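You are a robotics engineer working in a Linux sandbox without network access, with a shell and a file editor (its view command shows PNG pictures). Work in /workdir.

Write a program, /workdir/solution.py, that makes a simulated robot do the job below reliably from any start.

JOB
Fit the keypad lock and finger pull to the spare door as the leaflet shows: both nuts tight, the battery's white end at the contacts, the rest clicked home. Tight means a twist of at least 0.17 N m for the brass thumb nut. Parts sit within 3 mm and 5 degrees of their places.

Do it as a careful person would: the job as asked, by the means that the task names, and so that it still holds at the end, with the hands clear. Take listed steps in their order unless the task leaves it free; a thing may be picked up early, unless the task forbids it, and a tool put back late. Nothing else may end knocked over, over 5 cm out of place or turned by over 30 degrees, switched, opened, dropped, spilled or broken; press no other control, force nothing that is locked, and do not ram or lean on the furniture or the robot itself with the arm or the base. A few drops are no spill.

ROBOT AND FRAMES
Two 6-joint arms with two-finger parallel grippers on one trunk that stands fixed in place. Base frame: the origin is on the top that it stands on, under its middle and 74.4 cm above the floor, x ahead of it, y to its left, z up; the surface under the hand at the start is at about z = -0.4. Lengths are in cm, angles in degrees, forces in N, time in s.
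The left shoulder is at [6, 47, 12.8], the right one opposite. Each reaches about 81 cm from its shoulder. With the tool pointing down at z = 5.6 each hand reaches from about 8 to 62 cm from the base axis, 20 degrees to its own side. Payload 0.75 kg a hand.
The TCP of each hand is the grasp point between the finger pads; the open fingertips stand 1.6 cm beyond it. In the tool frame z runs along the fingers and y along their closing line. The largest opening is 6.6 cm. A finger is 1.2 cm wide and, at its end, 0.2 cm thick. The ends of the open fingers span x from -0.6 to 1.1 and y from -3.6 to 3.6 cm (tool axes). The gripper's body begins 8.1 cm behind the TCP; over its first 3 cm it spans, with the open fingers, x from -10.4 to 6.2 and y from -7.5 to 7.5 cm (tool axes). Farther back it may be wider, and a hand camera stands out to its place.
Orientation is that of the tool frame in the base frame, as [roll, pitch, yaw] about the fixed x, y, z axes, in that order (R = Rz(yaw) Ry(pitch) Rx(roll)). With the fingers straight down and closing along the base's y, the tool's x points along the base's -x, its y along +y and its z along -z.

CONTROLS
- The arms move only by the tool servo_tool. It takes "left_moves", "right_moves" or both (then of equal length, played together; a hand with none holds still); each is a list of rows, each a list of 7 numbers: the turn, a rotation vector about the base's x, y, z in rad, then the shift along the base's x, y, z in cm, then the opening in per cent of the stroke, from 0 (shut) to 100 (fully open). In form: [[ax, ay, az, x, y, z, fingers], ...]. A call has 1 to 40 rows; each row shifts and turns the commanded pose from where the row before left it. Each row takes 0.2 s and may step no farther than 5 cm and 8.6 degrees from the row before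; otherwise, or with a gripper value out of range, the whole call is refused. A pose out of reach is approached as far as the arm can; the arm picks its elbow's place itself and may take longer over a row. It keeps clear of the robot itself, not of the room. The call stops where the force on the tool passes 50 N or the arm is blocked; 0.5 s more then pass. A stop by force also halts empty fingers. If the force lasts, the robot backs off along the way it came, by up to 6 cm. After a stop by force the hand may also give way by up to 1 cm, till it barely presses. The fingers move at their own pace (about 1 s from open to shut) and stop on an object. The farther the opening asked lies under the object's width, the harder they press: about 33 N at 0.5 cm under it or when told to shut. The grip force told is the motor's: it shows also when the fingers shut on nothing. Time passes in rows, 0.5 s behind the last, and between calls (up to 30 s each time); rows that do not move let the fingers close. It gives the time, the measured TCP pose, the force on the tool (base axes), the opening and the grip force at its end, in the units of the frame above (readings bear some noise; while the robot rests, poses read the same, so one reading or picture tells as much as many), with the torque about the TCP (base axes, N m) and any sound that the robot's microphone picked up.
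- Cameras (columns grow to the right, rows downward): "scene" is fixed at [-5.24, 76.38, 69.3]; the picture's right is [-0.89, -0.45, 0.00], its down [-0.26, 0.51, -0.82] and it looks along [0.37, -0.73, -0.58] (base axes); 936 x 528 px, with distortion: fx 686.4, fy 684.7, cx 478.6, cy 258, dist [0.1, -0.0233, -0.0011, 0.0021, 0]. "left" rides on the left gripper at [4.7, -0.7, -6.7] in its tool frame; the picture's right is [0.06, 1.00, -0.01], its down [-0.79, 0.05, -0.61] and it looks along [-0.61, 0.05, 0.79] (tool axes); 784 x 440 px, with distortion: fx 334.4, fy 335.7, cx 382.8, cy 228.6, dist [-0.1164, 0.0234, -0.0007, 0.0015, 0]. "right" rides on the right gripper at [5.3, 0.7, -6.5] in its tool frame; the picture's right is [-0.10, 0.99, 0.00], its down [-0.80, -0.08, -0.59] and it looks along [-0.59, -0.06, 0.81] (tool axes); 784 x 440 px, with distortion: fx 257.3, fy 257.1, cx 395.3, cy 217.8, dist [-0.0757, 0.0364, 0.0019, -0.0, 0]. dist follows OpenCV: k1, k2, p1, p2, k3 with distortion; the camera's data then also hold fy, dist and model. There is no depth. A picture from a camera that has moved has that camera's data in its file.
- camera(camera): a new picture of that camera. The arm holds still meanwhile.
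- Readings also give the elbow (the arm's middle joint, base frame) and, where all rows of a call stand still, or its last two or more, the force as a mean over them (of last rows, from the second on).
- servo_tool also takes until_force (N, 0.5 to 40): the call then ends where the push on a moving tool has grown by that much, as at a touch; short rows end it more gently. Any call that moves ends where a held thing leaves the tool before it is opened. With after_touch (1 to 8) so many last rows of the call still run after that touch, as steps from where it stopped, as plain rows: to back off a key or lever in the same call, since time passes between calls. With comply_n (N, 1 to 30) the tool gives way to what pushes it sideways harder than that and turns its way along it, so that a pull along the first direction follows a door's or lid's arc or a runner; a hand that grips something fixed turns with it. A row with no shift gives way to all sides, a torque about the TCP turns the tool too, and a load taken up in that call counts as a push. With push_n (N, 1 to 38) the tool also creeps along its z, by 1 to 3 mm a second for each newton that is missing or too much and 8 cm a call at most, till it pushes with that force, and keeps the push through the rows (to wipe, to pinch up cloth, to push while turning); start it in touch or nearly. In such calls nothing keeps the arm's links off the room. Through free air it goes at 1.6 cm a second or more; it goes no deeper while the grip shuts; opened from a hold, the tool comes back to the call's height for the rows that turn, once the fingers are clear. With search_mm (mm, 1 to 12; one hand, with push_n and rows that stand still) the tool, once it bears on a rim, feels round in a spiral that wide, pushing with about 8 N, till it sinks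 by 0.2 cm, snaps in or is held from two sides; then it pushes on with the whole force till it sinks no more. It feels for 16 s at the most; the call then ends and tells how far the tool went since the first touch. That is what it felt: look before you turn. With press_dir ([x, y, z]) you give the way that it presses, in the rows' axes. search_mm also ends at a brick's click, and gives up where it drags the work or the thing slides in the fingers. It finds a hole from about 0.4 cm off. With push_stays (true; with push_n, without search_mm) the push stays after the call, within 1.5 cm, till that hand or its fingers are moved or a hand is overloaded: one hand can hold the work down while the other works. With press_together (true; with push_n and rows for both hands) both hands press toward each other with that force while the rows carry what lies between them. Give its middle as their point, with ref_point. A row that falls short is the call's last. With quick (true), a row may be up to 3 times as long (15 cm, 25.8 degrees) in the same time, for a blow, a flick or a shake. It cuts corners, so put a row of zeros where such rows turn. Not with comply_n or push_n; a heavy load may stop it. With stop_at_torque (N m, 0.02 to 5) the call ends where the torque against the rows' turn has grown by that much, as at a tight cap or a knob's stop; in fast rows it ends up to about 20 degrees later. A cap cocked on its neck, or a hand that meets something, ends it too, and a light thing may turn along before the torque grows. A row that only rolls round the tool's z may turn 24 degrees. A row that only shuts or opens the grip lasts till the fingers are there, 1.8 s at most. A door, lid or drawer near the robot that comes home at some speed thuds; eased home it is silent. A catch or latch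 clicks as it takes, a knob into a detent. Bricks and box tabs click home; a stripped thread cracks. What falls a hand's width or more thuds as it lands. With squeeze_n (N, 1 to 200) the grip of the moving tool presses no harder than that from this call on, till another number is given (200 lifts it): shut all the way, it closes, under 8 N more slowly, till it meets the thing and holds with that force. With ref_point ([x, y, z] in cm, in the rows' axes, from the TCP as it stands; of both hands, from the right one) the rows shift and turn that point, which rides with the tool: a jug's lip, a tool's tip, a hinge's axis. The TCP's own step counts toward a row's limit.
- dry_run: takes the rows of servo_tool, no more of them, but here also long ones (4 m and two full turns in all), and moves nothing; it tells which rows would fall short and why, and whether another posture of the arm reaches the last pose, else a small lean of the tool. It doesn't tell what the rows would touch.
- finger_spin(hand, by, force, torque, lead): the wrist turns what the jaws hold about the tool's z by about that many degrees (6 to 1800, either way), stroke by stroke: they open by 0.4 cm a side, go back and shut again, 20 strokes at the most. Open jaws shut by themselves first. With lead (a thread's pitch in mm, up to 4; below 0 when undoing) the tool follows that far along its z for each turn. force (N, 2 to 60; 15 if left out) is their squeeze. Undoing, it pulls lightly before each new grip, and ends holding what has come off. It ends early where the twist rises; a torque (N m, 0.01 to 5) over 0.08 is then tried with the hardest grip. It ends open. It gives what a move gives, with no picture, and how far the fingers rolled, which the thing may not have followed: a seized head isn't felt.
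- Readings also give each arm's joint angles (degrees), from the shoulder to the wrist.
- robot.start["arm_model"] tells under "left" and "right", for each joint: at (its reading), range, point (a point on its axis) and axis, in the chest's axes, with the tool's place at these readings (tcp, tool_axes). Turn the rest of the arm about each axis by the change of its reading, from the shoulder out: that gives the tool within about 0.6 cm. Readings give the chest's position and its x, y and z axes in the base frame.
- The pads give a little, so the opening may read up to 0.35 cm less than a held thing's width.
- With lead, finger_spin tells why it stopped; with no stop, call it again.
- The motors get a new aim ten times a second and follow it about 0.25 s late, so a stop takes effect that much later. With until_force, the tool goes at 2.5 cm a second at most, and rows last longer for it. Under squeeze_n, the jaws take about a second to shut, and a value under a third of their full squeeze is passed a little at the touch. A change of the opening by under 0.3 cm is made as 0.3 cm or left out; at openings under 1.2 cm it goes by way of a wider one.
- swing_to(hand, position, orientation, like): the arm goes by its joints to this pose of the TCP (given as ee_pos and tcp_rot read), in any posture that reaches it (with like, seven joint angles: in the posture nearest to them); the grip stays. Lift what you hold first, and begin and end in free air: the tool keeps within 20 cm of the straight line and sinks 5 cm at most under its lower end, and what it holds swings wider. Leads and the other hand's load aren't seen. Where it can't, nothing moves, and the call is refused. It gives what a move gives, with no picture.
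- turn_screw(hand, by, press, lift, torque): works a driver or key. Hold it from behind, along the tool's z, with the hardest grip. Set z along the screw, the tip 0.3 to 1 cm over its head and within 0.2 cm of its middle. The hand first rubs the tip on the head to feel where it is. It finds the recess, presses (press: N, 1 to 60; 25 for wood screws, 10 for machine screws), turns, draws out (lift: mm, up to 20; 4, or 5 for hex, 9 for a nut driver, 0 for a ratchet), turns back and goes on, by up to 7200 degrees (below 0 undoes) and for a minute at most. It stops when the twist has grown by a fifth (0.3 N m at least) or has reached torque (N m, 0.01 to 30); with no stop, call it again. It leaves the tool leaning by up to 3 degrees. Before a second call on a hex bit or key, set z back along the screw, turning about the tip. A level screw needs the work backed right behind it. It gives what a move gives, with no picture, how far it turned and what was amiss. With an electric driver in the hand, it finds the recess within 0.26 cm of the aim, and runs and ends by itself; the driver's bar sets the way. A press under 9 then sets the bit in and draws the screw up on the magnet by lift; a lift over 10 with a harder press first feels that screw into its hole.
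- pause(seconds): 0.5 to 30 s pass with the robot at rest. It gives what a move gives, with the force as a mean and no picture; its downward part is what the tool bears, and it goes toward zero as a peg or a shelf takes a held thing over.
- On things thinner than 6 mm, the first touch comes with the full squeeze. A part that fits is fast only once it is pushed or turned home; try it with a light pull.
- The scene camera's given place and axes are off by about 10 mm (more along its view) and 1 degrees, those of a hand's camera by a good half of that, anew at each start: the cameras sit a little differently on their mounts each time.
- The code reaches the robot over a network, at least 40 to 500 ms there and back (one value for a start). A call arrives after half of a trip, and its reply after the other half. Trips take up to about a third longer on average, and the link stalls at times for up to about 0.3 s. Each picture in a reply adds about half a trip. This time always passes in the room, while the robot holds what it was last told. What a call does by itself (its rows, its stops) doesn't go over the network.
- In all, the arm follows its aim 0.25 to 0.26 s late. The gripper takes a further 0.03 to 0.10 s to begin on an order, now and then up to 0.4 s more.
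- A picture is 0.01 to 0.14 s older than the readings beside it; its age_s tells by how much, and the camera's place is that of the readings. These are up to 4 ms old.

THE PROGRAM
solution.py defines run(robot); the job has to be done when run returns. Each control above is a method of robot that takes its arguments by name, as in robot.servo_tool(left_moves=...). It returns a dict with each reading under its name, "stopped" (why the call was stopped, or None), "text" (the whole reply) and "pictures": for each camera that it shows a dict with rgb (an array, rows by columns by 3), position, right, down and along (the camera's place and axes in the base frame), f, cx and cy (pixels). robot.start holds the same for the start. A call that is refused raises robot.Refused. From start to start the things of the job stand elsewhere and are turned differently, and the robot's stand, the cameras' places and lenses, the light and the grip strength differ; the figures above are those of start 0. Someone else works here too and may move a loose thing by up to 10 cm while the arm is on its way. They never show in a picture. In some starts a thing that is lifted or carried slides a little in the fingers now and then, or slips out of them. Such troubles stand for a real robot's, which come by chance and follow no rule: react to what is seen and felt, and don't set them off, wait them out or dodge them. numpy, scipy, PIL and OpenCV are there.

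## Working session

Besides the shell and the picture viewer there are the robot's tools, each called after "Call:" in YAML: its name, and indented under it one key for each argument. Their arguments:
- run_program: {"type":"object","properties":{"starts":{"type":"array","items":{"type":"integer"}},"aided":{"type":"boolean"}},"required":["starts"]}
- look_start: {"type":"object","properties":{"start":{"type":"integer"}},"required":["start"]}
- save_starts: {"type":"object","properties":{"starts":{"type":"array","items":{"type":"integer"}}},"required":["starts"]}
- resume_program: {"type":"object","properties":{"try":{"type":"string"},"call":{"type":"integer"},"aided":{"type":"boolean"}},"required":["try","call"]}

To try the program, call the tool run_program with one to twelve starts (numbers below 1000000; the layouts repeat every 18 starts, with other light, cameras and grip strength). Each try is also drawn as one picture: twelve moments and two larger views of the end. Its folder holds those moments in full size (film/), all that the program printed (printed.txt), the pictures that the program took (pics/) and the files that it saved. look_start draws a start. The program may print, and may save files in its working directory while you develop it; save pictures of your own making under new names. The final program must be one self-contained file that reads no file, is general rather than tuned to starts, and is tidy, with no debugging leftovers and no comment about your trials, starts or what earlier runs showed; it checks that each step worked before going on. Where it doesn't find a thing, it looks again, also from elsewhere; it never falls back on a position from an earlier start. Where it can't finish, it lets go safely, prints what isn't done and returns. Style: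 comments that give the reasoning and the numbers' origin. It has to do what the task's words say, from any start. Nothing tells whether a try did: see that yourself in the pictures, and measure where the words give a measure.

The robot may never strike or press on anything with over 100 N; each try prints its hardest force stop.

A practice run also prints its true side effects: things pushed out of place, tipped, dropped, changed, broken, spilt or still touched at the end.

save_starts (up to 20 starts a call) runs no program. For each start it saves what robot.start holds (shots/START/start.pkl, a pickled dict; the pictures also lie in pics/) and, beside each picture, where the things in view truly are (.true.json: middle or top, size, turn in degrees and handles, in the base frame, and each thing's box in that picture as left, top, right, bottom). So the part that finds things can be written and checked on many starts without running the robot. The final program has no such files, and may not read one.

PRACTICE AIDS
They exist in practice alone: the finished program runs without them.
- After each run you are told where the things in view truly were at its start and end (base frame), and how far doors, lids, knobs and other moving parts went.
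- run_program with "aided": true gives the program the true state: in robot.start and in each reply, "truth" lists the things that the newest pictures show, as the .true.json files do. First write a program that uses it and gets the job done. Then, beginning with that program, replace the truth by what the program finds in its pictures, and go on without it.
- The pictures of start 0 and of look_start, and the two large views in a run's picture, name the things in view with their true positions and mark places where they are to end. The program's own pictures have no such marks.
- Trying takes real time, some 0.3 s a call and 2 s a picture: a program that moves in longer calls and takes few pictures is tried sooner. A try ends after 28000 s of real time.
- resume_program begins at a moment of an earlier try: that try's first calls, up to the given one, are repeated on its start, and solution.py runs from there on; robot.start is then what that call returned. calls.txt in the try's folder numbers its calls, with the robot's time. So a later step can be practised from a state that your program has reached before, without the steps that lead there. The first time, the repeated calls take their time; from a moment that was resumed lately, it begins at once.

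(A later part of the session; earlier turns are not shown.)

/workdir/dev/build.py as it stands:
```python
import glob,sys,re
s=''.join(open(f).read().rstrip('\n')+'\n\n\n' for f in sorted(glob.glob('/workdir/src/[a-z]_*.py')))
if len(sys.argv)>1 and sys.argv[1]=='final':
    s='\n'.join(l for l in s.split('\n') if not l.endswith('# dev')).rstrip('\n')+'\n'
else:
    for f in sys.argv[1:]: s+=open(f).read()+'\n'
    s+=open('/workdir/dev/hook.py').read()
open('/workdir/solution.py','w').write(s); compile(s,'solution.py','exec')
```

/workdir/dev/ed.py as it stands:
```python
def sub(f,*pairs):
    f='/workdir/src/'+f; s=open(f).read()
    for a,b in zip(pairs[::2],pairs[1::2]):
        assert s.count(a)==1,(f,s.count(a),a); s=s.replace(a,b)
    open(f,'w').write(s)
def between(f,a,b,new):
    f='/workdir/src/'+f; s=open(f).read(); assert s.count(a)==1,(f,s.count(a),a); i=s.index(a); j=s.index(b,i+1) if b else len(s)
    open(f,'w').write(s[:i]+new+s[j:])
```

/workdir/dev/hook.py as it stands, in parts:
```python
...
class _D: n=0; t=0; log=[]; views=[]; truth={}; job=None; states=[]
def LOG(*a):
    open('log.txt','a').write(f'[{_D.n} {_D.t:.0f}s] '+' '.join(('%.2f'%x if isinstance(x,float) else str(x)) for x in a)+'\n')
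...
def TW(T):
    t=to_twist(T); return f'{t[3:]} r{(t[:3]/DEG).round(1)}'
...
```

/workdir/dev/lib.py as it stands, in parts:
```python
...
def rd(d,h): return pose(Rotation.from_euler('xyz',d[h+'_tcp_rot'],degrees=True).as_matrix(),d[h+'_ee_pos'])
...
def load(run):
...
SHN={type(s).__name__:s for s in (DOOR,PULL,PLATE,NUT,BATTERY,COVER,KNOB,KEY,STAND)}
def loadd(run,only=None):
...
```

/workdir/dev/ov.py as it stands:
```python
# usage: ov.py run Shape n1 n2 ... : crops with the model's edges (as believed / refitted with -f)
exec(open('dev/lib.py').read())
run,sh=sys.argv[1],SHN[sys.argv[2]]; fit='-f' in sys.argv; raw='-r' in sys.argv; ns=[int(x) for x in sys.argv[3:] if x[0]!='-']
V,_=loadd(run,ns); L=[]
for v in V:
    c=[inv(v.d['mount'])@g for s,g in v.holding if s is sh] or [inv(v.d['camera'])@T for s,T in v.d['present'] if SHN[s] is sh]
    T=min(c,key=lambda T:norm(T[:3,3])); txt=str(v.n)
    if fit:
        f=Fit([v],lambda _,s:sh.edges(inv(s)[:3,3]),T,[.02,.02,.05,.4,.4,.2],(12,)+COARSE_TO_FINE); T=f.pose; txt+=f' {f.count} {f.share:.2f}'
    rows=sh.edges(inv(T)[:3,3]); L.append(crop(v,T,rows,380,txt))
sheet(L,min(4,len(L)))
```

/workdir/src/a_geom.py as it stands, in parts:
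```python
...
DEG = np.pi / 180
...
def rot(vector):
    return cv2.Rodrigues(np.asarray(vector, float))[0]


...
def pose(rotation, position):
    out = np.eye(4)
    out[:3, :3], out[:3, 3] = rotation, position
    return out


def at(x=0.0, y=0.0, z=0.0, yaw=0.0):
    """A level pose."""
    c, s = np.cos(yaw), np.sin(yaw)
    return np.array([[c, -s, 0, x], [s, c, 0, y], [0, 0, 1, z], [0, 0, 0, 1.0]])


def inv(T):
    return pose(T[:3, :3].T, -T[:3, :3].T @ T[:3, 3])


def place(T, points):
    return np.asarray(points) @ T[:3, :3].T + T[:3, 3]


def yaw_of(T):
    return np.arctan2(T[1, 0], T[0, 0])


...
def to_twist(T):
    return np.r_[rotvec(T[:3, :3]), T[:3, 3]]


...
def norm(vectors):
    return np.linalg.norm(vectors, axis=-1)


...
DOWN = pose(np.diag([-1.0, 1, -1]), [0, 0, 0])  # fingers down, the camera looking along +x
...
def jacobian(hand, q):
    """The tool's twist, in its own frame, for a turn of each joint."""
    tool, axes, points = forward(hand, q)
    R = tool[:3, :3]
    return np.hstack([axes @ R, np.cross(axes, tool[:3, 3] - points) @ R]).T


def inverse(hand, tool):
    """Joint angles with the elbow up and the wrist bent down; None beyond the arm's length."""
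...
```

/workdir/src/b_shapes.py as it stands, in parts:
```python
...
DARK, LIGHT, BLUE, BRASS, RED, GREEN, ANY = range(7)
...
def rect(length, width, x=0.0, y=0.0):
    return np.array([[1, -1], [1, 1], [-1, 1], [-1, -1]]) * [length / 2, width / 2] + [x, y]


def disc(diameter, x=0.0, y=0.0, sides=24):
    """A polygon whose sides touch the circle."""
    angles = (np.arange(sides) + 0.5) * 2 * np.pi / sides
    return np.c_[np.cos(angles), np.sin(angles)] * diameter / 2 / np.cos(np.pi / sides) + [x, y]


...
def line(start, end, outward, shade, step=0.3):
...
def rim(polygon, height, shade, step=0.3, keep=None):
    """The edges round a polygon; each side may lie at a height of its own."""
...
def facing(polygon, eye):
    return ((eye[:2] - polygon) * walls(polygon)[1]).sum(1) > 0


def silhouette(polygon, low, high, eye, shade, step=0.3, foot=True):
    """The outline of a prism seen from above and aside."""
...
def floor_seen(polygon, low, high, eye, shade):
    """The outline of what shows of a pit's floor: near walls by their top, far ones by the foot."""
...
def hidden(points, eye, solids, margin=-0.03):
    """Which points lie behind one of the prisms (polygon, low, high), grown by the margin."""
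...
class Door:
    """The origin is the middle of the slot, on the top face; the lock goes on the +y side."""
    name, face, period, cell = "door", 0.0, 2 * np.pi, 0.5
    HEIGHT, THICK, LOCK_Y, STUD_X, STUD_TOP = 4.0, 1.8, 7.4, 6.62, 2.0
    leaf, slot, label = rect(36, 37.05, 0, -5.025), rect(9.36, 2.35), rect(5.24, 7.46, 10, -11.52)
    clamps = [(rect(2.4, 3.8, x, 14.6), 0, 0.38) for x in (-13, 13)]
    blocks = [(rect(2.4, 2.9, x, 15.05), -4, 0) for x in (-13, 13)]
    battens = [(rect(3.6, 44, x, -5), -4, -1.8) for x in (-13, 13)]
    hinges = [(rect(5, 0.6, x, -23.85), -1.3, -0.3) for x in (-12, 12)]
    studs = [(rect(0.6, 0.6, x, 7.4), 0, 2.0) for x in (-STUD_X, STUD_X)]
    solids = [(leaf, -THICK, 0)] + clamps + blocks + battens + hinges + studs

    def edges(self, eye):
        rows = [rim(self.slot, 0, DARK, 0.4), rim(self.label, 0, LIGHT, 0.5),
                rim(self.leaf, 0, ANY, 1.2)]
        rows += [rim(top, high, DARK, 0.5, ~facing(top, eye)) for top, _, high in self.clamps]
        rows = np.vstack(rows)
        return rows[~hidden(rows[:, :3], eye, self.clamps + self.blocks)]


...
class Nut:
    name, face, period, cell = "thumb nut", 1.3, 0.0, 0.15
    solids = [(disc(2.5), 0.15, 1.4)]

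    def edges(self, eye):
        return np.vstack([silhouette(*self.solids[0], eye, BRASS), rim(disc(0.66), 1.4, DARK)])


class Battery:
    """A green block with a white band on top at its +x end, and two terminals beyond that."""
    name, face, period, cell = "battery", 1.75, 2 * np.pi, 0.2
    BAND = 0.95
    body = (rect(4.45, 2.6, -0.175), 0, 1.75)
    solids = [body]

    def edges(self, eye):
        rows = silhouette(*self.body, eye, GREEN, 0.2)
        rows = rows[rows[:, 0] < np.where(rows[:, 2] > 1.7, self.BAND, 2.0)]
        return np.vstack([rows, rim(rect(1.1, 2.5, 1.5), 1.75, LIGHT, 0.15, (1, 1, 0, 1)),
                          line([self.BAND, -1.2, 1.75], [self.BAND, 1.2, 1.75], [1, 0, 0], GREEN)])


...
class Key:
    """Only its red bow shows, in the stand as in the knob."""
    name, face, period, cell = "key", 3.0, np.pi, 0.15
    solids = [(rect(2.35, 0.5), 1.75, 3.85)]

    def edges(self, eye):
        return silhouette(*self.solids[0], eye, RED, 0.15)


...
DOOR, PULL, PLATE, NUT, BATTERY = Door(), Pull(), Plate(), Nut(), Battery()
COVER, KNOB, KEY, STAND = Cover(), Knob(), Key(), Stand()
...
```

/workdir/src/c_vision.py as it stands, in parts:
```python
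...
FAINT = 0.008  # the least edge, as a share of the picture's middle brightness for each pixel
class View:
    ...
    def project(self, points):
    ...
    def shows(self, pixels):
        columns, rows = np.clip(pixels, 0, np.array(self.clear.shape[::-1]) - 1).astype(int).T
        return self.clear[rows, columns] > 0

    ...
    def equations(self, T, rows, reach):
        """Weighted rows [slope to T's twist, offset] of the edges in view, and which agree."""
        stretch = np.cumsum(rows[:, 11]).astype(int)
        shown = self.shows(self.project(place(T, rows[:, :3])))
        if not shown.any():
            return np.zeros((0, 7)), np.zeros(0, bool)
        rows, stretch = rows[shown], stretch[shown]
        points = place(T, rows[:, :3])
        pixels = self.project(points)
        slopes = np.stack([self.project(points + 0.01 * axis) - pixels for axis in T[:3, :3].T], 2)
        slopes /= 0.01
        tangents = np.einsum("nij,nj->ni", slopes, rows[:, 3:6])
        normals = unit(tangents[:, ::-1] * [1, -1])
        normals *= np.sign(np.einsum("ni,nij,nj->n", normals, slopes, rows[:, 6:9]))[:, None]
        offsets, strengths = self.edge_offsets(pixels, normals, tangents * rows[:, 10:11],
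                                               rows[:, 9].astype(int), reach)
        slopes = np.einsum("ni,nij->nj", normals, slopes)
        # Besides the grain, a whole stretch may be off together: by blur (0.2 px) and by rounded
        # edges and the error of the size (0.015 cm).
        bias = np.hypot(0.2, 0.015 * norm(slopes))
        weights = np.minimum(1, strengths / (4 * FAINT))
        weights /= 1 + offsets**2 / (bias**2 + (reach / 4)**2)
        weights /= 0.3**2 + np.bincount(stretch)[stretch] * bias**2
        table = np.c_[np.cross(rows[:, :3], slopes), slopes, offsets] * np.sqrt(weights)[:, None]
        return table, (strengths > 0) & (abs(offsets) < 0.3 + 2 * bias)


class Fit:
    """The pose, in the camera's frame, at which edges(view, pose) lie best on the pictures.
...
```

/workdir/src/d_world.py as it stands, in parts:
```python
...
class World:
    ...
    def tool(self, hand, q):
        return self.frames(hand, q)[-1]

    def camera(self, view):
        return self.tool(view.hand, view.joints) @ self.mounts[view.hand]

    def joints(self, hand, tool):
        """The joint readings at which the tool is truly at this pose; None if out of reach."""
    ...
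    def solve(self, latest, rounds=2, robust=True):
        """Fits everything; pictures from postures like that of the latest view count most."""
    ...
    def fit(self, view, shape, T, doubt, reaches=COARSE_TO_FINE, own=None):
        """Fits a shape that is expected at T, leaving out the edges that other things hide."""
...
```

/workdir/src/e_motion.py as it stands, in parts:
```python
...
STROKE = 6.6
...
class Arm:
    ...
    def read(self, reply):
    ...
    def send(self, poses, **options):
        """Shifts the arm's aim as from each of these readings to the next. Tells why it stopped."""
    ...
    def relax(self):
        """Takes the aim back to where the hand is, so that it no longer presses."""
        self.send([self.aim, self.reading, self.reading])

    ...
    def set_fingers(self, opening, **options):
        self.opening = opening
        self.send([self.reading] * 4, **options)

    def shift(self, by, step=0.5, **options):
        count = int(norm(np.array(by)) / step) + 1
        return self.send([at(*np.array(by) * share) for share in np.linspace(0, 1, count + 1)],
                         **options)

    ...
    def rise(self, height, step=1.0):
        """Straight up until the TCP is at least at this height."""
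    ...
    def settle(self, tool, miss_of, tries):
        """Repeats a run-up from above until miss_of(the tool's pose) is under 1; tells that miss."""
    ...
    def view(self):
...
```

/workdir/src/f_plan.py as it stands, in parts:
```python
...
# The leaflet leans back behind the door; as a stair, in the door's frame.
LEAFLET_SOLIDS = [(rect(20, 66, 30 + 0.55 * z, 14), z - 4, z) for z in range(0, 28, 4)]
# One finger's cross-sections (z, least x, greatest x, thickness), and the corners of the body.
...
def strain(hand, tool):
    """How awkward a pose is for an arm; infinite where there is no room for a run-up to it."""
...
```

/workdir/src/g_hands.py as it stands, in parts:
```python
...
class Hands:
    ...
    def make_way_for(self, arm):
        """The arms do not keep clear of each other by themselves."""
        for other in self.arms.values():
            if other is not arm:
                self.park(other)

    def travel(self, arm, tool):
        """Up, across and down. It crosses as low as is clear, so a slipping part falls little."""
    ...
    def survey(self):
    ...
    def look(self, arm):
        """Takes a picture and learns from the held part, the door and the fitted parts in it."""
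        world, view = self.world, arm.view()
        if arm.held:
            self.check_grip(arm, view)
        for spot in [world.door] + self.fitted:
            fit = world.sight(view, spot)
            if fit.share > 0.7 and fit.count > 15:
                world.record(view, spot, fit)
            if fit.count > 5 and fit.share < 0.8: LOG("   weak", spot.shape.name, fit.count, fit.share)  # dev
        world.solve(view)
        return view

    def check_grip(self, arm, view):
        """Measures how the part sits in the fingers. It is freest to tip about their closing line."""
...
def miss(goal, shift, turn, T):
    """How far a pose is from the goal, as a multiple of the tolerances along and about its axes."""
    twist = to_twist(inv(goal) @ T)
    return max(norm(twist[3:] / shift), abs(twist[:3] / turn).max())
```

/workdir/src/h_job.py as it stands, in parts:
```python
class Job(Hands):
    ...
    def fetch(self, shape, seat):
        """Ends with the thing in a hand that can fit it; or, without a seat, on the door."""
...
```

```bash
cd /workdir; cat runs/019_*/log.txt | head -c 5000
```

```text
[41 117s] all 
 [[ 6.8  5.6  5.6  3.2  0.4  2.8  1.9]
 [ 3.8  3.   2.   4.4  3.1  2.   0.8]
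 [13.7  2.3  5.1  2.1  1.6  4.8  2.2]
 [ 9.6  5.3  5.   0.6  0.9  4.5  3.8]] 
creep [0.   0.   0.   0.01] scatter [0.13 0.26 0.46 0.16 0.29 0.2 ] hold [nan nan nan nan nan nan] 
descent rms [0.02 1.25 0.44 0.17 0.39 0.02] [0.97 1.18 1.02 1.7 ]
[81 243s] all+back 
 [[10.3  4.4  3.7  4.6  1.8  0.5  3.4]
 [ 2.   4.3  2.2  3.   2.7  1.9  1.1]
 [13.5  1.1  2.9  2.2  1.9  1.8  1.3]
 [ 8.1  1.8  6.2  1.5  3.4  4.6  1.5]] 
creep [0.   0.01 0.   0.02] scatter [0.1  0.2  0.28 0.15 0.25 0.17] hold [nan nan nan nan nan nan] 
descent rms [0.01 0.48 0.3  0.02 0.43 0.01] [0.6  0.47 0.25 0.52]
[121 357s] sub 
 [[10.5  3.3  1.3  1.1  1.1  3.1  2.2]
 [ 5.6  4.8  2.7  1.6  2.5  1.3  2. ]
 [17.5  3.6  5.9  7.4  8.6  2.2  3.3]
 [ 9.2  1.1  0.8  3.2  1.5  2.3  2.7]] 
creep [0. 0. 0. 0.] scatter [0.02 0.18 0.45 0.16 0.29 0.17] hold [0.04  nan 0.31 0.22 0.26 0.08] 
descent rms [0.01 1.28 0.2  0.02 0.22 0.03] [1.36 1.09 1.15 1.48]
[162 490s] sub+back 
 [[13.1  5.3  1.7  2.   2.5  4.   1.3]
 [ 1.5  5.4  2.2  2.   2.   2.4  1.3]
 [13.3  1.9  4.4  1.6  6.5  2.4  7.5]
 [11.6  1.7  4.4  2.2  2.7  1.3  1.2]] 
creep [0.   0.05 0.01 0.  ] scatter [0.27 0.25 0.4  0.12 0.33 0.21] hold [0.04  nan 0.3  0.1  0.34 0.07] 
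descent rms [0.02 0.64 0.17 0.05 0.34 0.02] [0.53 0.89 0.32 0.69]
[162 490s] cpu 1.24
[41 109s] all 
 [[17.7  5.5  1.   3.5  0.7  3.2  1.2]
 [ 5.5  2.   2.9  0.9  2.2  4.1  3.5]
 [12.1  2.3  5.3  0.9  6.   4.8  2.1]
 [10.6  1.8  4.   4.4  2.   0.7  0.7]] 
creep [0.   0.01 0.01 0.  ] scatter [0.1  0.18 0.37 0.13 0.27 0.11] hold [nan nan nan nan nan nan] 
descent rms [0.06 1.   0.26 0.27 0.29 0.09] [1.01 0.75 0.99 1.19]
[81 228s] all+back 
 [[16.   1.5  3.4  3.5  2.8  1.5  2.9]
 [ 3.4  1.8  1.7  3.4  0.6  5.4  1.5]
 [15.8  2.3  3.9  1.1  2.3  1.7  2.5]
 [ 9.9  2.8  2.8  2.7  3.7  2.6  4.9]] 
creep [0.   0.   0.   0.01] scatter [0.1  0.28 0.34 0.13 0.27 0.12] hold [nan nan nan nan nan nan] 
descent rms [0.02 0.87 0.35 0.19 0.29 0.02] [0.58 0.41 0.65 1.44]
[121 335s] sub 
 [[16.8  3.5  2.4  1.8  2.7  2.4  1.8]
 [ 5.   3.2  3.   2.3  1.9  0.7  1. ]
 [13.3  5.8  2.4  2.9  3.1  3.4  2.4]
 [10.3  4.1  3.6  2.8  3.5  1.2  0.4]] 
creep [0.   0.   0.   0.11] scatter [0.22 0.23 0.86 0.13 0.22 0.19] hold [0.06  nan 0.2  0.12 0.38 0.24] 
descent rms [0.01 1.02 0.18 0.15 0.18 0.35] [1.13 0.87 1.18 0.87]
[161 460s] sub+back 
 [[17.6  1.8  2.1  0.6  1.   1.8  0.9]
 [ 3.5  1.9  2.5  4.3  2.2  0.6  3.2]
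 [18.2  1.8  1.5  2.1  1.9  2.6  0.7]
 [ 9.   2.5  1.8  1.5  1.1  2.5  1.4]] 
creep [0.05 0.01 0.01 0.01] scatter [0.1  0.23 0.18 0.12 0.28 0.17] hold [0.02  nan 0.25 0.11 0.33 0.05] 
descent rms [0.02 0.7  0.28 0.08 0.29 0.01] [0.98 0.58 0.34 0.74]
[161 460s] cpu 1.40
```

```bash
cd /workdir; cat > dev/t18.py <<'E'
exec(open('dev/lib.py').read())
D=pickle.load(open('runs/019_start8/dev.pkl','rb')); st=pickle.load(open('shots/8/start.pkl','rb')); T=rd(st,'left')
for n,name,a,r in D['log'][:int(sys.argv[2])]:
    for row in a.get('left_moves',[]): T=pose(rot(row[:3])@T[:3,:3],T[:3,3]+row[3:6])
    if 't' in r and n>=int(sys.argv[1]):
        q=inverse('left',rd(r,'left')); print(n,len(a.get('left_moves',[])),(q-inverse('left',T))/DEG,'tau',jacobian('left',q).T@np.r_[T[:3,:3].T@r['left_moment']*100,T[:3,:3].T@r['left_wrist_force']]/100)
E
python dev/t18.py 2 31
```

```text
2 8 [-0.28 -0.52  0.23 -0.48 -0.08 -0.34] tau [-0.48 -0.88 -0.77 -0.21 -0.09 -0.03]
3 11 [ 0.62 -0.56  0.59 -0.48 -0.05  0.5 ] tau [ 0.03 -0.13  0.88  0.01  0.66  0.08]
4 11 [ 0.43 -0.61  0.37 -0.25 -0.37  0.54] tau [ 0.27 -0.37 -0.08  0.18  0.08  0.12]
5 11 [ 0.46 -0.67  0.42 -0.36 -0.32  0.46] tau [ 0.38 -0.48 -0.27  0.2  -0.03  0.06]
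6 11 [ 0.56 -0.89  0.83 -0.38 -0.57  0.63] tau [-0.14 -0.84 -0.76 -0.01 -0.12  0.07]
7 11 [ 0.54 -0.81  0.48 -0.41 -0.31  0.61] tau [ 0.16 -1.03 -0.95  0.15 -0.15  0.06]
8 11 [ 0.38 -0.7   0.39 -0.44 -0.32  0.35] tau [ 0.36 -0.49 -0.31  0.2  -0.02  0.04]
9 11 [ 0.5  -0.72  0.3  -0.29 -0.06  0.72] tau [ 0.23 -1.14 -1.12  0.16 -0.24  0.08]
10 0 [ 0.5  -0.72  0.3  -0.29 -0.06  0.72] tau [ 0.19 -0.91 -0.79  0.13 -0.06  0.05]
11 5 [ 0.43 -0.69  0.54 -0.63 -0.28  0.53] tau [ 0.02 -0.2   0.19  0.12  0.18  0.04]
12 11 [-0.03 -0.43  1.05  0.56 -0.1   0.14] tau [0.21 0.51 2.07 0.1  1.73 0.06]
13 11 [ 0.25 -0.65  1.2   0.44 -0.61  0.05] tau [ 0.46 -0.4   0.95  0.2   1.08  0.07]
14 11 [ 0.24 -0.92  1.27  0.49 -0.87  0.19] tau [ 0.46 -1.2  -0.85  0.21 -0.12  0.05]
15 11 [ 0.3  -0.54  0.77  0.41 -0.68  0.03] tau [ 0.3  -0.8  -0.31  0.17  0.16  0.08]
16 11 [ 0.19 -0.8   0.91  0.56 -0.59  0.12] tau [ 0.36 -1.18 -0.89  0.2  -0.15  0.07]
17 11 [ 0.15 -0.35  0.29  0.67 -0.23 -0.01] tau [ 0.77 -1.04 -0.77  0.39 -0.12  0.11]
18 11 [ 0.08 -0.47  0.28  0.51 -0.3  -0.09] tau [ 0.3  -1.54 -0.88  0.16  0.05  0.09]
19 11 [ 0.07 -0.47  0.49  0.46 -0.4  -0.  ] tau [-0.18 -0.95 -0.77 -0.02 -0.19  0.06]
20 0 [ 0.05 -0.39  0.34  0.49 -0.24 -0.02] tau [-0.26 -1.02 -0.82 -0.02 -0.17  0.1 ]
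21 5 [ 0.08 -0.62  0.76  0.47 -0.45  0.  ] tau [-0.4  -0.54 -0.66 -0.13 -0.27  0.08]
22 6 [-0.51 -0.74  1.99  0.8  -0.81  0.43] tau [-0.17  1.23  2.7  -0.01  2.31  0.08]
23 11 [-0.12 -0.22  0.38  1.06  0.02 -0.27] tau [ 0.53 -0.1   0.98  0.22  1.15  0.04]
24 11 [-0.01 -0.03  0.14  0.84 -0.03 -0.17] tau [ 0.15 -0.83 -0.03  0.1   0.42  0.06]
25 11 [-0.12  0.    0.47  0.89  0.23 -0.21] tau [0.07 0.99 2.91 0.03 2.48 0.08]
26 11 [-0.05  0.01  0.31  0.87  0.19 -0.31] tau [0.52 0.44 1.52 0.18 1.33 0.1 ]
27 11 [ 0.01  0.02 -0.19  1.03  0.01 -0.19] tau [-0.23 -1.02 -0.57 -0.05  0.03  0.08]
28 11 [ 0.05  0.05 -0.12  0.99 -0.05 -0.05] tau [ 0.18 -1.24 -0.97  0.1  -0.28  0.08]
29 11 [-0.06 -0.38  0.95  1.22 -0.57 -0.24] tau [ 0.17 -1.53 -1.22  0.14 -0.37  0.09]
30 0 [-0.06 -0.36  0.92  1.22 -0.56 -0.24] tau [ 0.19 -0.79 -1.03  0.17 -0.58  0.07]
31 5 [-0.01 -0.32  0.96  0.79 -0.42 -0.31] tau [-0.07  0.88  1.97 -0.07  1.51  0.07]
```

```bash
cd /workdir
python - <<'E'
import pickle
for r in ('018_start8','018_start4'):
    D=pickle.load(open(f'runs/{r}/dev.pkl','rb')); print([(v['n'],v['hand'][0]+''.join(s[:2] for s,_ in v['holding'])) for v in D['views'] if v['n']>380])
E
python dev/ov.py 018_start8 Key 564 570 584 618 -f; cp dev/m.jpg dev/m1.jpg;  python dev/ov.py 018_start8 Battery 385 390 401 428 -f; cp dev/m.jpg dev/m2.jpg
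```

```text
[(387, 'l'), (392, 'l'), (401, 'lBa'), (405, 'lBa'), (410, 'lBa'), (416, 'lBa'), (423, 'l'), (428, 'l'), (434, 'l'), (438, 'l'), (446, 'lCo'), (450, 'lCo'), (460, 'lCo'), (465, 'lCo'), (473, 'l'), (477, 'l'), (482, 'l'), (487, 'l'), (490, 'l'), (495, 'l'), (504, 'lKn'), (508, 'lKn'), (516, 'lKn'), (522, 'lKn'), (530, 'l'), (534, 'l'), (540, 'r'), (545, 'r'), (552, 'rSt'), (566, 'l'), (571, 'l'), (574, 'l'), (577, 'l'), (584, 'lKe'), (588, 'lKe'), (595, 'lKe'), (599, 'lKe'), (607, 'lKe'), (614, 'l'), (618, 'l')]
[(382, 'l'), (387, 'l'), (391, 'l'), (398, 'l'), (403, 'l'), (413, 'lBa'), (417, 'lBa'), (425, 'lBa'), (431, 'lBa'), (438, 'l'), (442, 'l'), (447, 'l'), (451, 'l'), (460, 'lCo'), (464, 'lCo'), (476, 'lCo'), (484, 'lCo'), (491, 'l'), (495, 'l'), (501, 'r'), (506, 'r'), (515, 'rKn'), (519, 'rKn'), (529, 'rKn'), (535, 'rKn'), (542, 'r'), (546, 'r'), (552, 'r'), (556, 'r'), (561, 'r'), (568, 'rSt'), (582, 'l'), (587, 'l'), (594, 'lKe'), (598, 'lKe'), (605, 'lKe'), (613, 'lKe'), (620, 'l'), (624, 'l')]
```

```bash
cd /workdir; python dev/ov.py 018_start8 Key 566 577 588 618 -f; cp dev/m.jpg dev/m1.jpg;  python dev/ov.py 018_start8 Battery 387 392 401 428 -f; cp dev/m.jpg dev/m2.jpg; python dev/ov.py 018_start8 Knob 482 495 508 534 -f; cp dev/m.jpg dev/m3.jpg; python -c "
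import cv2,numpy as np
cv2.imwrite('dev/m.jpg',np.vstack([cv2.imread(f'dev/m{i}.jpg') for i in (1,2,3)]))"
```

```text
(no output)
```

View /workdir/dev/m.jpg

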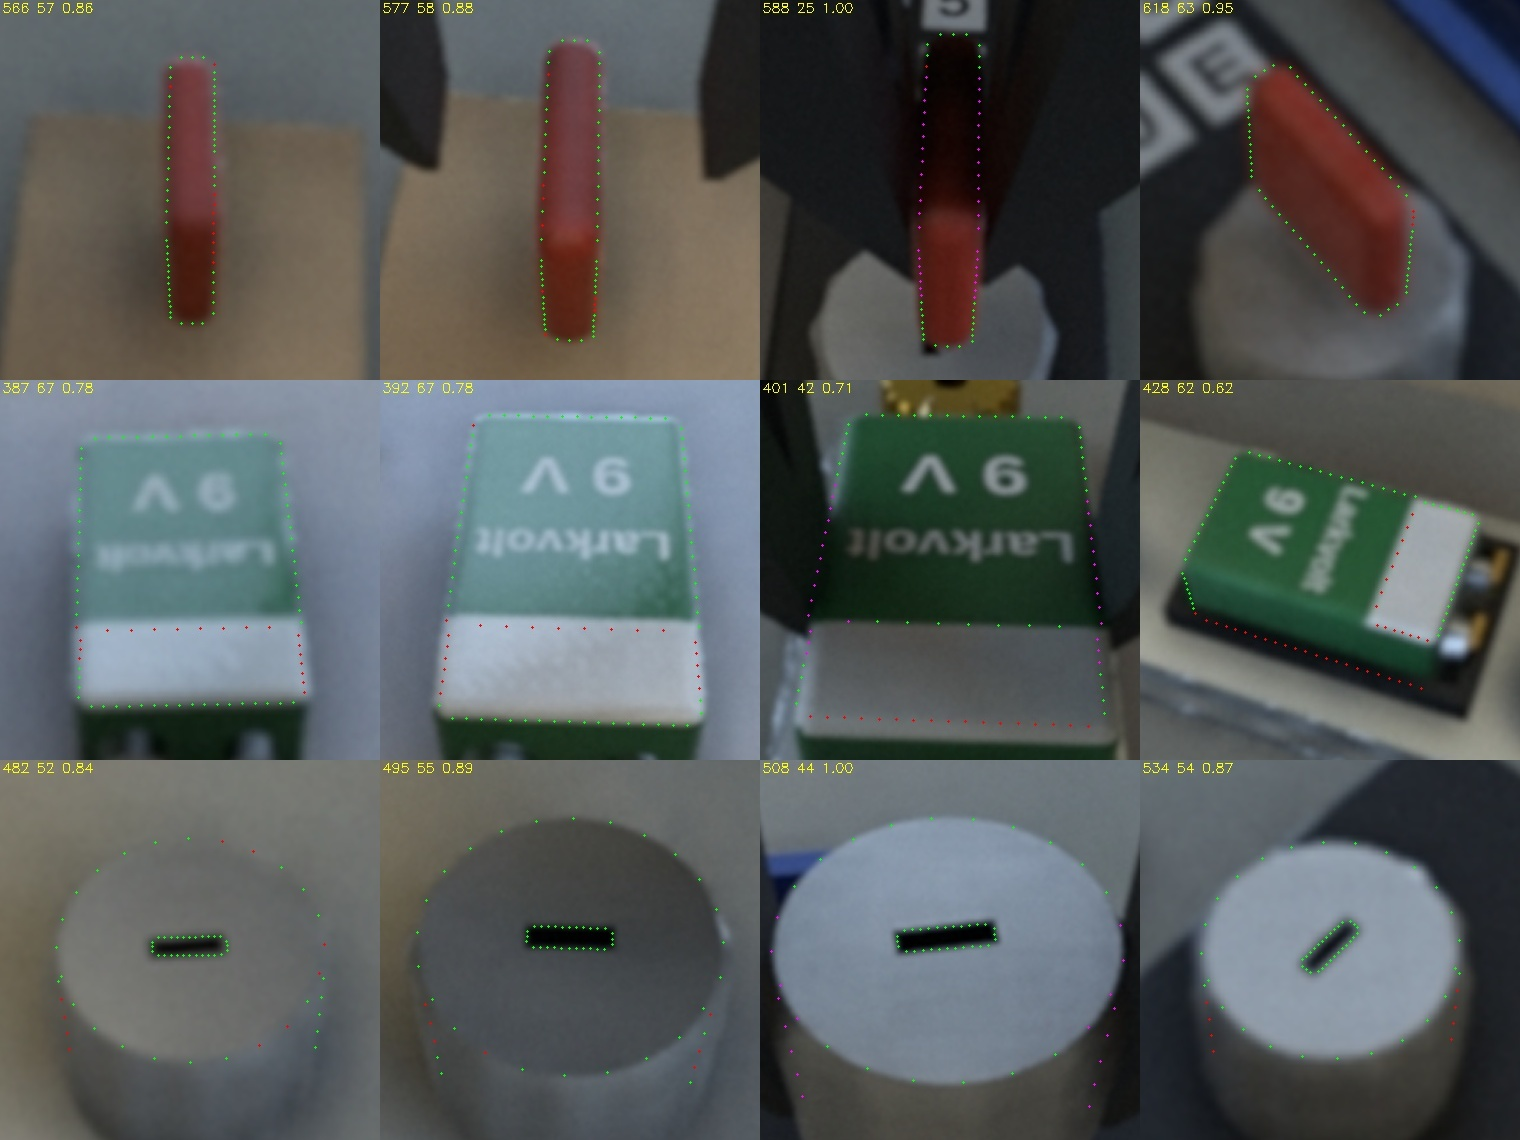

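```bash
cd /workdir; cat > dev/dims.py <<'E'
exec(open('dev/lib.py').read())
def e_key(p,eye): return silhouette(rect(p['L'],p['W']),p['lo'],3.85,eye,RED,.15)
def e_bat(p,eye):
    B=p['band']; E=p['end']; body=rect(E+2.38,p['W'],(E-2.38)/2),p['lo'],1.73
    rows=silhouette(*body,eye,GREEN,.2); rows=rows[rows[:,0]<np.where(rows[:,2]>1.7,.75,1.9)]
    return np.vstack([rows,line([p['wend'],-1.1,1.73],[p['wend'],1.1,1.73],[1,0,0],LIGHT,.2),line([B,-1.2,1.75],[B,1.2,1.75],[1,0,0],GREEN,.2)])
def e_knob(p,eye): return np.vstack([silhouette(disc(p['far']),0,2.5,eye,ANY,9,foot=False)[:-2],rim(disc(3.04),2.5,ANY,keep=facing(disc(3.04),eye)),rim(rect(p['kl'],p['kw']),p['kz'],DARK,.08)])
def e_nut(p,eye): return np.vstack([silhouette(disc(2.45,sides=37),p['lo'],p['hi'],eye,BRASS),rim(disc(p['hole']),1.4,DARK)])
def e_pull(p,eye):
    fl=rect(10.16,p['W']),p['lo'],p['hi']; rows=np.vstack([silhouette(*fl,eye,BLUE),silhouette(rect(p['bl'],p['bw']),0,p['lo'],eye,BLUE),rim(rect(p['rl'],p['rw']),2.,DARK)]); return rows[~hidden(rows[:,:3],eye,[PULL.flange])]
def e_stand(p,eye): return silhouette(rect(4.38,4.38),p['lo'],1.8,eye,BRASS)
def e_cover(p,eye): return np.vstack([rim(rect(p['kl'],p['kw'],p['k0']+p['px']*i,p['py']*j),p['kz'],LIGHT,.7) for i in range(4) for j in (-1,0,1)]+[rim(disc(p['hd'],p['hx']),2.9,ANY),silhouette(rect(17.37,p['W']),p['lo'],2.9,eye,DARK,.4)])
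def e_plate(p,eye):
    t=1.; fr=rect(p['fl'],p['fw'],p['fx']),t,p['fh']; sp=rect(p['s'],p['s'],p['sx']),t,p['sh']
    rows=np.vstack([silhouette(*fr,eye,DARK),silhouette(*sp,eye,BRASS),floor_seen(rect(p['il'],p['iw'],p['fx']),t,p['fh'],eye,LIGHT),rim(rect(p['L'],p['W']),t,ANY,.7)]+[rim(disc(p['hd'],s*6.62,0,12),t,DARK) for s in(-1,1)])
    return rows[~hidden(rows[:,:3],eye,[PLATE.contacts,PLATE.spindle])]
M=dict(Key=(e_key,dict(L=2.35,W=.58,lo=1.75)),Battery=(e_bat,dict(band=.82,end=2.05,wend=2.05,W=2.6,lo=0.02)),Knob=(e_knob,dict(far=3.05,kl=.86,kw=.25,kz=2.5)),Nut=(e_nut,dict(lo=.1,hi=1.4,hole=.66)),
 Pull=(e_pull,dict(W=3.16,lo=1.6,hi=2.,bl=9.3,bw=2.2,rl=8.66,rw=1.8)),Stand=(e_stand,dict(lo=0.)),Cover=(e_cover,dict(kl=1.425,kw=1.224,k0=1.273,px=1.862,py=1.561,kz=3.045,hd=1.38,hx=-3.45,W=5.56,lo=0.)),
 Plate=(e_plate,dict(fl=5.58,fw=3.36,fx=1.83,fh=1.57,s=.69,sx=-3.43,sh=4.38,il=4.98,iw=2.77,L=16.8,W=5.04,hd=.75)))
V=[v for r in sys.argv[1].split(',') for v in loadd(r)[0] if 'mount' in v.d]
for name in sys.argv[2:] or M:
    f,P=M[name]; sh=SHN[name]; items=[]
    for v in V:
        cam=v.d['camera']; dz=[T for s,T in v.d['present'] if s=='Door']
        c=[(inv(v.d['mount'])@g,'held') for s,g in v.holding if s is sh]+[(inv(cam)@T,'door' if T[2,3]>2 else 'bench') for s,T in v.d['present'] if s==name and dz and (abs(T[2,3]-dz[0][2,3])<.15 or T[2,3]<dz[0][2,3]-3 or sh in(KEY,KNOB))]
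        for T,w in c:
            if norm(T[:3,3])<24 and T[2,3]>.8*norm(T[:3,3]) and not(w=='held' and sh is KEY): items.append([v,T,T,w])
    keys=list(P)
    for it in range(5):
        A=[];good=[]
        for I in items:
            v,T0,T,w=I; t=1 if w=='held' else .15
            ft=Fit([v],lambda _,s:f(P,inv(s)[:3,3]),pose(T0[:3,:3]@rot([0,0,to_twist(inv(T0)@T)[2]]),T[:3,3]),[t*DEG,t*DEG,.1 if sh.period else 1e-4,1,1,1 if sh is not KEY else .05],(12,8,6,4,3,2) if it==0 else (3,2)); I[2]=T=ft.pose
            if ft.share<.7 or ft.count<25: continue
            eye=inv(T)[:3,3]; r0=f(P,eye); ok=v.shows(v.project(place(T,r0[:,:3]))); tab=v.equations(T,r0,2.5)[0]
            try: Jp=np.array([((f({**P,k:P[k]+1e-5},eye)-r0)[ok,:3]*tab[:,3:6]).sum(1)/1e-5 for k in keys]).T
            except ValueError: continue
            pr=np.c_[np.diag([1/(t*DEG)]*2+[1,.1,.1,.1 if sh is not KEY else 20]),np.zeros((6,len(keys)+1))]
            A.append(np.linalg.qr(np.vstack([np.c_[tab[:,:6],Jp,tab[:,6]],pr]),mode='r')[6:,6:]); good.append((w,(inv(T0)@T)[2,3],ft.share))
        A=np.vstack(A+[np.c_[np.eye(len(keys))*3,np.zeros(len(keys))]]); d=np.linalg.lstsq(A[:,:-1],A[:,-1],rcond=None)[0]; sd=np.sqrt(np.diag(np.linalg.inv(A[:,:-1].T@A[:,:-1])))
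        for k,x in zip(keys,d): P[k]+=x
    print(name,len(good),'/',len(items),' '.join(f'{k}={P[k]:.3f}({s:.3f})' for k,s in zip(keys,sd)),'share %.2f'%np.mean([g[2] for g in good]),{w:np.array([np.median(z),np.std(z),len(z)]) for w in('held','door','bench') if (z:=[g[1] for g in good if g[0]==w])})
E
time python dev/dims.py 018_start4,018_start8,017_start8 2>&1 | head -c 4000
```

```text
Key 10 / 10 L=2.279(0.023) W=0.550(0.007) lo=1.768(0.055) share 0.98 {'door': array([-0.04,  0.05, 10.  ])}
Battery 17 / 19 band=0.763(0.162) end=2.050(0.333) wend=1.960(0.224) W=2.543(0.131) lo=-0.137(0.107) share 0.91 {'held': array([0.09, 0.12, 6.  ]), 'bench': array([ 0.17,  0.32, 11.  ])}
Knob 20 / 35 far=3.057(0.019) kl=0.874(0.008) kw=0.236(0.007) kz=2.499(0.008) share 0.96 {'held': array([0.03, 0.06, 7.  ]), 'door': array([-0.05,  0.16,  7.  ]), 'bench': array([-0.2 ,  0.16,  6.  ])}
Nut 50 / 54 lo=0.274(0.015) hi=1.325(0.008) hole=0.658(0.003) share 0.90 {'held': array([ 0.04,  0.12, 20.  ]), 'door': array([-0.23,  0.14, 11.  ]), 'bench': array([-0.13,  0.24, 19.  ])}
Pull 25 / 25 W=3.147(0.007) lo=1.450(0.033) hi=1.964(0.008) bl=9.409(0.019) bw=2.205(0.026) rl=8.618(0.010) rw=1.783(0.006) share 0.99 {'held': array([ 0.06,  0.07, 14.  ]), 'door': array([-0.06,  0.06,  4.  ]), 'bench': array([0.05, 0.08, 7.  ])}
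Stand 17 / 17 lo=0.015(0.022) share 0.96 {'held': array([0.13, 0.04, 2.  ]), 'door': array([-0.06,  0.01,  6.  ]), 'bench': array([0.02, 0.06, 9.  ])}
Cover 13 / 13 kl=1.469(0.006) kw=1.232(0.004) k0=1.220(0.025) px=1.872(0.006) py=1.567(0.005) kz=3.034(0.023) hd=1.323(0.007) hx=-3.492(0.021) W=5.512(0.015) lo=0.713(0.272) share 0.96 {'held': array([0.02, 0.22, 8.  ]), 'door': array([0.17, 0.02, 2.  ]), 'bench': array([0.17, 0.01, 3.  ])}
Plate 41 / 87 fl=5.542(0.006) fw=3.328(0.005) fx=1.814(0.004) fh=1.596(0.007) s=0.679(0.004) sx=-3.411(0.005) sh=4.369(0.009) il=4.984(0.007) iw=2.778(0.007) L=16.822(0.011) W=5.004(0.006) hd=0.754(0.005) share 0.91 {'held': array([ 0.  ,  0.12, 12.  ]), 'door': array([ 0.  ,  0.05, 23.  ]), 'bench': array([0.06, 0.05, 6.  ])}
real	0m18.367s
user	0m17.445s
sys	0m0.999s
```

```bash
cd /workdir; python - <<'E'
exec(open('dev/ed.py').read())
between('c_vision.py','        # Besides the grain','        return table, (strengths','''        # Besides the grain of each edge (0.4 px), a whole stretch may be off together: by blur
        # (0.2 px) and by rounded edges and the error of the size (0.015 cm). So most of what a
        # stretch has in common is taken out, and its direction keeps the full weight.
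        bias = np.hypot(0.2, 0.015 * norm(slopes))
        weights = np.minimum(1, strengths / (4 * FAINT)) / 0.4**2
        weights /= 1 + offsets**2 / (bias**2 + (reach / 4)**2)
        table = np.c_[np.cross(rows[:, :3], slopes), slopes, offsets]
        mates = (stretch[:, None] == stretch) * (weights + 1e-9)
        total = mates.sum(1)
        table -= mates @ table * ((1 - (1 + total * bias**2)**-0.5) / total)[:, None]
        table *= np.sqrt(weights)[:, None]
''')
sub('b_shapes.py','4.0, 1.8, 7.4, 6.62, 2.0','3.8, 1.8, 7.4, 6.62, 2.0',
'''"thumb nut", 1.3, 0.0, 0.15
    solids = [(disc(2.5), 0.15, 1.4)]''','''"thumb nut", 1.3, 0.0, 0.15
    solids = [(disc(2.5), 0, 1.4)]
    knurl = (disc(2.42, sides=37), 0.25, 1.33)''','silhouette(*self.solids[0], eye, BRASS), rim(disc(0.66), 1.4, DARK)','silhouette(*self.knurl, eye, BRASS), rim(disc(0.65), 1.4, DARK)',
'solids = [(rect(2.35, 0.5), 1.75, 3.85)]','solids = [(rect(2.3, 0.55), 1.77, 3.85)]','BAND = 0.95','BAND = 0.8')
sub('g_hands.py','''        world.solve(view)
        return view
''','''        world.solve(view)
        _D.views[-1]["camera"] = world.camera(view)  # dev
        return view
''')
sub('f_plan.py','LEAFLET_SOLIDS = [','LEAFLET_SOLIDS = [')
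E
cat > dev/e3.py <<'E'
def run(robot):
    J=Job(robot); J.survey(); W=J.world; door=W.door; a=J.arms['left']
    # calibration views
    for sh,xy in ((KNOB,(-8,-1)),(BATTERY,(-2,-5.5)),(STAND,(-9,-9)),(NUT,(-1,4))):
        J.relay_pose=lambda arm:min([door.pose@at(*xy,0,t*DEG) for t in range(0,360,30)],key=lambda T:strain(arm.hand,at(z=3)@T@inv(arm.grip)))
        try: J.fetch(sh,None)
        except Setback as e: LOG('!!',e)
    J.make_way_for(a); a.opening=STROKE
    for (x,y),z,t in product(((-8,-1),(-2,-5.5),(-9,-9),(-1,4)),(8,),(-150,-90,-30,30,90)):
        T=door.pose@at(x,y,z,t*DEG)@DOWN@at(1.5)
        if strain('left',T)<np.inf and W.joints('left',T) is not None:
            J.travel(a,T); v=J.look(a); _D.views[-1]['cal']=1
    for v in _D.views:
        if 'cal' in v: v['final']=inv(door.pose)@W.tool('left',v['joints'])@W.mounts['left']
E
cat > dev/e4.py <<'E'
def run(robot):
    J=Job(robot); J.survey(); W=J.world; door=W.door
    J.fit(PULL, door, at(z=-1.55), 1.55, 0.08); plate=J.fit(PLATE, door, at(0, 7.4), 2.0, 0.06)
    for side in (-1,1):
        seat=at(side*6.62,7.4,1.0); a=J.fetch(NUT,door.pose@seat)
        seat=seat@at(yaw=-yaw_of(inv(a.grip)@DOWN)); off=lambda:inv(door.pose@seat)@a.tool@a.grip
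        J.travel(a,at(z=4)@door.pose@seat@inv(a.grip)); J.look(a)
        for k in range(8):
            goal=at(z=1.3)@door.pose@seat
            a.settle(goal@inv(a.grip),lambda tool:miss(goal,[.08,.08,.25],1.5*DEG,tool@a.grip),5); LOG('hover',TW(off()))
            a.shift([0,0,.3-off()[2,3]],.2); LOG('peck',TW(off()),a.force)
            if off()[2,3]<.8: break
        a.relax(); tool0=a.tool; c=at(*a.grip[:2,3]); a.held=None; first=0
        def turn(t0,t1,dz=0,step=7,**o):
            R=a.reading; n=int(abs(t1-t0)/step)+1
            return a.send([at(z=dz*s)@R@c@at(yaw=(t1-t0)*DEG*s)@inv(c) for s in np.linspace(0,1,n+1)],**o)
        ang=lambda:yaw_of(inv(tool0)@a.tool)/DEG
        def tr():
            t=min(_D.truth['nut'],key=lambda t:norm(np.array(t['centre'][:2])-a.tool[:2,3])); return t['foot_top_z'][0],t['yaw'],t['tilt']
        tq=lambda:round(float(np.dot(a.reply[a.hand+'_moment'],a.tool[:3,2])),2)
        a.view()
        for k in range(40):
            z0=off()[2,3]; st=turn(ang(),45,-.2,stop_at_torque=.15,squeeze_n=15); a.view()
            LOG('stroke',k,round(ang()),'off',off()[:3,3],'w',a.width,'tq',tq(),'Fz',a.force[2],tr())
            if st: break
            a.set_fingers(3.4); turn(ang(),-45,.2+(off()[2,3]-z0)*0); a.set_fingers(0)
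        a.set_fingers(0,squeeze_n=200)
        for k in range(16):
            turn(0,.5); LOG('fine',round(ang(),1),tq(),tr())
            if abs(tq())>(.35 if side<0 else .6): break
        a.set_fingers(3.4); a.rise(a.tool[2,3]+5); a.view(); LOG('end',tr(),_D.truth['plate'])
E
python dev/build.py dev/e3.py
```

```text
(no output)
```

Call:
run_program:
  starts: [8,5]
  aided: true

```text
start 8: the program crashed; ended at 428 s after 228 calls; force stops 0; side effects: lock nut1 is still touched; picture: runs/020_start8/film.png
truly, at the start (base frame, cm): lock plate middle [39.3, 25.0, 2.2], turned -101.0 degrees; blue finger pull middle [32.2, -25.1, 1.0], turned -91.0 degrees; brass thumb nut middle [2.2, -17.8, 0.7], turned 104.0 degrees; brass thumb nut middle [14.0, -25.9, 0.7], turned 22.0 degrees; green block battery middle [11.7, -15.0, 0.8], turned 0.0 degrees; keypad cover middle [19.9, 30.3, 1.5], turned -35.0 degrees; silver lock knob middle [51.0, 33.6, 1.2], turned 10.0 degrees; red master key middle [32.5, -40.7, 2.6], turned 91.0 degrees; key stand middle [32.5, -40.7, 0.9], turned -94.0 degrees; keypad lock leaflet middle [70.5, 13.5, 13.6], turned -97.0 degrees
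truly, at the end (base frame, cm): lock plate middle [39.3, 25.0, 2.2], turned -101.0 degrees; blue finger pull middle [32.2, -25.1, 1.0], turned -91.0 degrees; brass thumb nut middle [2.2, -17.8, 0.7], turned 104.0 degrees; brass thumb nut middle [28.4, -37.5, 28.7], turned -52.0 degrees; green block battery middle [34.0, -4.0, 4.6], turned -37.0 degrees; keypad cover middle [19.9, 30.3, 1.5], turned -35.0 degrees; silver lock knob middle [28.5, 1.8, 5.0], turned -67.0 degrees; red master key middle [26.9, -6.5, 6.4], turned 148.0 degrees; key stand middle [26.9, -6.5, 4.7], turned -36.0 degrees; keypad lock leaflet middle [70.5, 13.5, 13.6], turned -97.0 degrees
Traceback (most recent call last):
  File "solution.py", line 1608, in run
    try: _run(_R(robot))
         ~~~~^^^^^^^^^^^
  File "solution.py", line 1573, in run
    J.travel(a,T); v=J.look(a); _D.views[-1]['cal']=1
    ~~~~~~~~^^^^^
  File "solution.py", line 1176, in travel
    arm.move_freely([arm.reading] + course[1:])
    ~~~~~~~~~~~~~~~^^^^^^^^^^^^^^^^^^^^^^^^^^^^
  File "solution.py", line 899, in move_freely
    raise Setback(f"the {self.hand} arm was stopped: {why}")
<run_path>.Setback: the left arm was stopped: out of reach

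start 5: the program ran to its end; ended at 438 s after 196 calls; force stops 0; side effects: lock nut1 is still touched; lock knob was dropped, not set down; picture: runs/020_start5/film.png
truly, at the start (base frame, cm): lock plate middle [30.2, 33.4, 1.4], turned -141.0 degrees; blue finger pull middle [48.2, -17.2, 0.2], turned -115.0 degrees; brass thumb nut middle [17.9, -18.0, -0.1], turned 38.0 degrees; brass thumb nut middle [16.9, -8.5, -0.1], turned -40.0 degrees; green block battery middle [46.6, 35.1, 0.1], turned 117.0 degrees; keypad cover middle [30.0, 50.5, 0.8], turned 80.0 degrees; silver lock knob middle [37.5, -32.7, 0.5], turned -139.0 degrees; red master key middle [31.4, -27.0, 1.9], turned 102.0 degrees; key stand middle [31.4, -27.0, 0.1], turned -78.0 degrees; keypad lock leaflet middle [64.3, 29.7, 13.3], turned -85.0 degrees
truly, at the end (base frame, cm): lock plate middle [30.2, 33.4, 1.4], turned -141.0 degrees; blue finger pull middle [48.2, -17.2, 0.2], turned -115.0 degrees; brass thumb nut middle [17.9, -18.0, -0.1], turned 38.0 degrees; brass thumb nut middle [28.7, -37.4, 29.4], turned -54.0 degrees; green block battery middle [35.7, 5.2, 3.9], turned 35.0 degrees; keypad cover middle [30.0, 50.5, 0.8], turned 80.0 degrees; silver lock knob middle [28.9, -37.6, 0.5], turned -135.0 degrees; red master key middle [31.4, -27.0, 1.9], turned 102.0 degrees; key stand middle [31.4, -27.0, 0.1], turned -78.0 degrees; keypad lock leaflet middle [64.3, 29.7, 13.3], turned -85.0 degrees
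```

```bash
cd /workdir; python dev/build.py dev/e4.py
```

```text
(no output)
```

Call:
run_program:
  starts: [8]
  aided: true

```text
start 8: the program crashed; ended at 458 s after 253 calls; force stops 0; side effects: lock nut1 is still touched; picture: runs/021_start8/film.png
truly, at the start (base frame, cm): lock plate middle [39.3, 25.0, 2.2], turned -101.0 degrees; blue finger pull middle [32.2, -25.1, 1.0], turned -91.0 degrees; brass thumb nut middle [2.2, -17.8, 0.7], turned 104.0 degrees; brass thumb nut middle [14.0, -25.9, 0.7], turned 22.0 degrees; green block battery middle [11.7, -15.0, 0.8], turned 0.0 degrees; keypad cover middle [19.9, 30.3, 1.5], turned -35.0 degrees; silver lock knob middle [51.0, 33.6, 1.2], turned 10.0 degrees; red master key middle [32.5, -40.7, 2.6], turned 91.0 degrees; key stand middle [32.5, -40.7, 0.9], turned -94.0 degrees; keypad lock leaflet middle [70.5, 13.5, 13.6], turned -97.0 degrees
truly, at the end (base frame, cm): lock plate middle [37.7, 8.8, 6.0], turned -97.0 degrees; blue finger pull middle [36.8, 1.3, 3.3], turned 83.0 degrees; brass thumb nut middle [2.2, -17.8, 0.7], turned 104.0 degrees; brass thumb nut middle [30.0, 8.3, 5.5], turned 72.0 degrees; green block battery middle [11.7, -15.0, 0.8], turned 0.0 degrees; keypad cover middle [19.9, 30.3, 1.5], turned -35.0 degrees; silver lock knob middle [51.0, 33.6, 1.2], turned 10.0 degrees; red master key middle [32.5, -40.7, 2.6], turned 91.0 degrees; key stand middle [32.5, -40.7, 0.9], turned -94.0 degrees; keypad lock leaflet middle [70.5, 13.5, 13.6], turned -97.0 degrees
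Traceback (most recent call last):
  File "solution.py", line 1625, in run
    try: _run(_R(robot))
         ~~~~^^^^^^^^^^^
  File "solution.py", line 1571, in run
    a.settle(goal@inv(a.grip),lambda tool:miss(goal,[.08,.08,.25],1.5*DEG,tool@a.grip),5); LOG('hover',TW(off()))
    ~~~~~~~~^^^^^^^^^^^^^^^^^^^^^^^^^^^^^^^^^^^^^^^^^^^^^^^^^^^^^^^^^^^^^^^^^^^^^^^^^^^^^
  File "solution.py", line 969, in settle
    self.move_freely([forward(self.hand, q)[0] for q in course])
    ~~~~~~~~~~~~~~~~^^^^^^^^^^^^^^^^^^^^^^^^^^^^^^^^^^^^^^^^^^^^
  File "solution.py", line 899, in move_freely
    raise Setback(f"the {self.hand} arm was stopped: {why}")
<run_path>.Setback: the left arm was stopped: stopped in row 10 (left hand): the held thing left the tool; the commanded pose is now the measured one
```

```bash
cd /workdir; grep -E "\] (hover|peck|stroke|fine|end)|>" runs/021_start8/log.txt | grep -v dry_run | cut -c1-170 | head -c 7000
```

```text
[139 273s]       > servo_tool {} heard: snap
[251 453s] hover [-0.08 -0.    1.34] r[-0.2  0.3 -0.1]
[252 455s] peck [-0.09 -0.04  1.09] r[-0.5  0.4 -0.1] [-0.4  1.4 13.6]
[253 458s]       > servo_tool {} stopped in row 10 (left hand): the held thing left the tool; the commanded pose is now the measured one
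<run_path>.Setback: the left arm was stopped: stopped in row 10 (left hand): the held thing left the tool; the commanded pose is now the measured one
```

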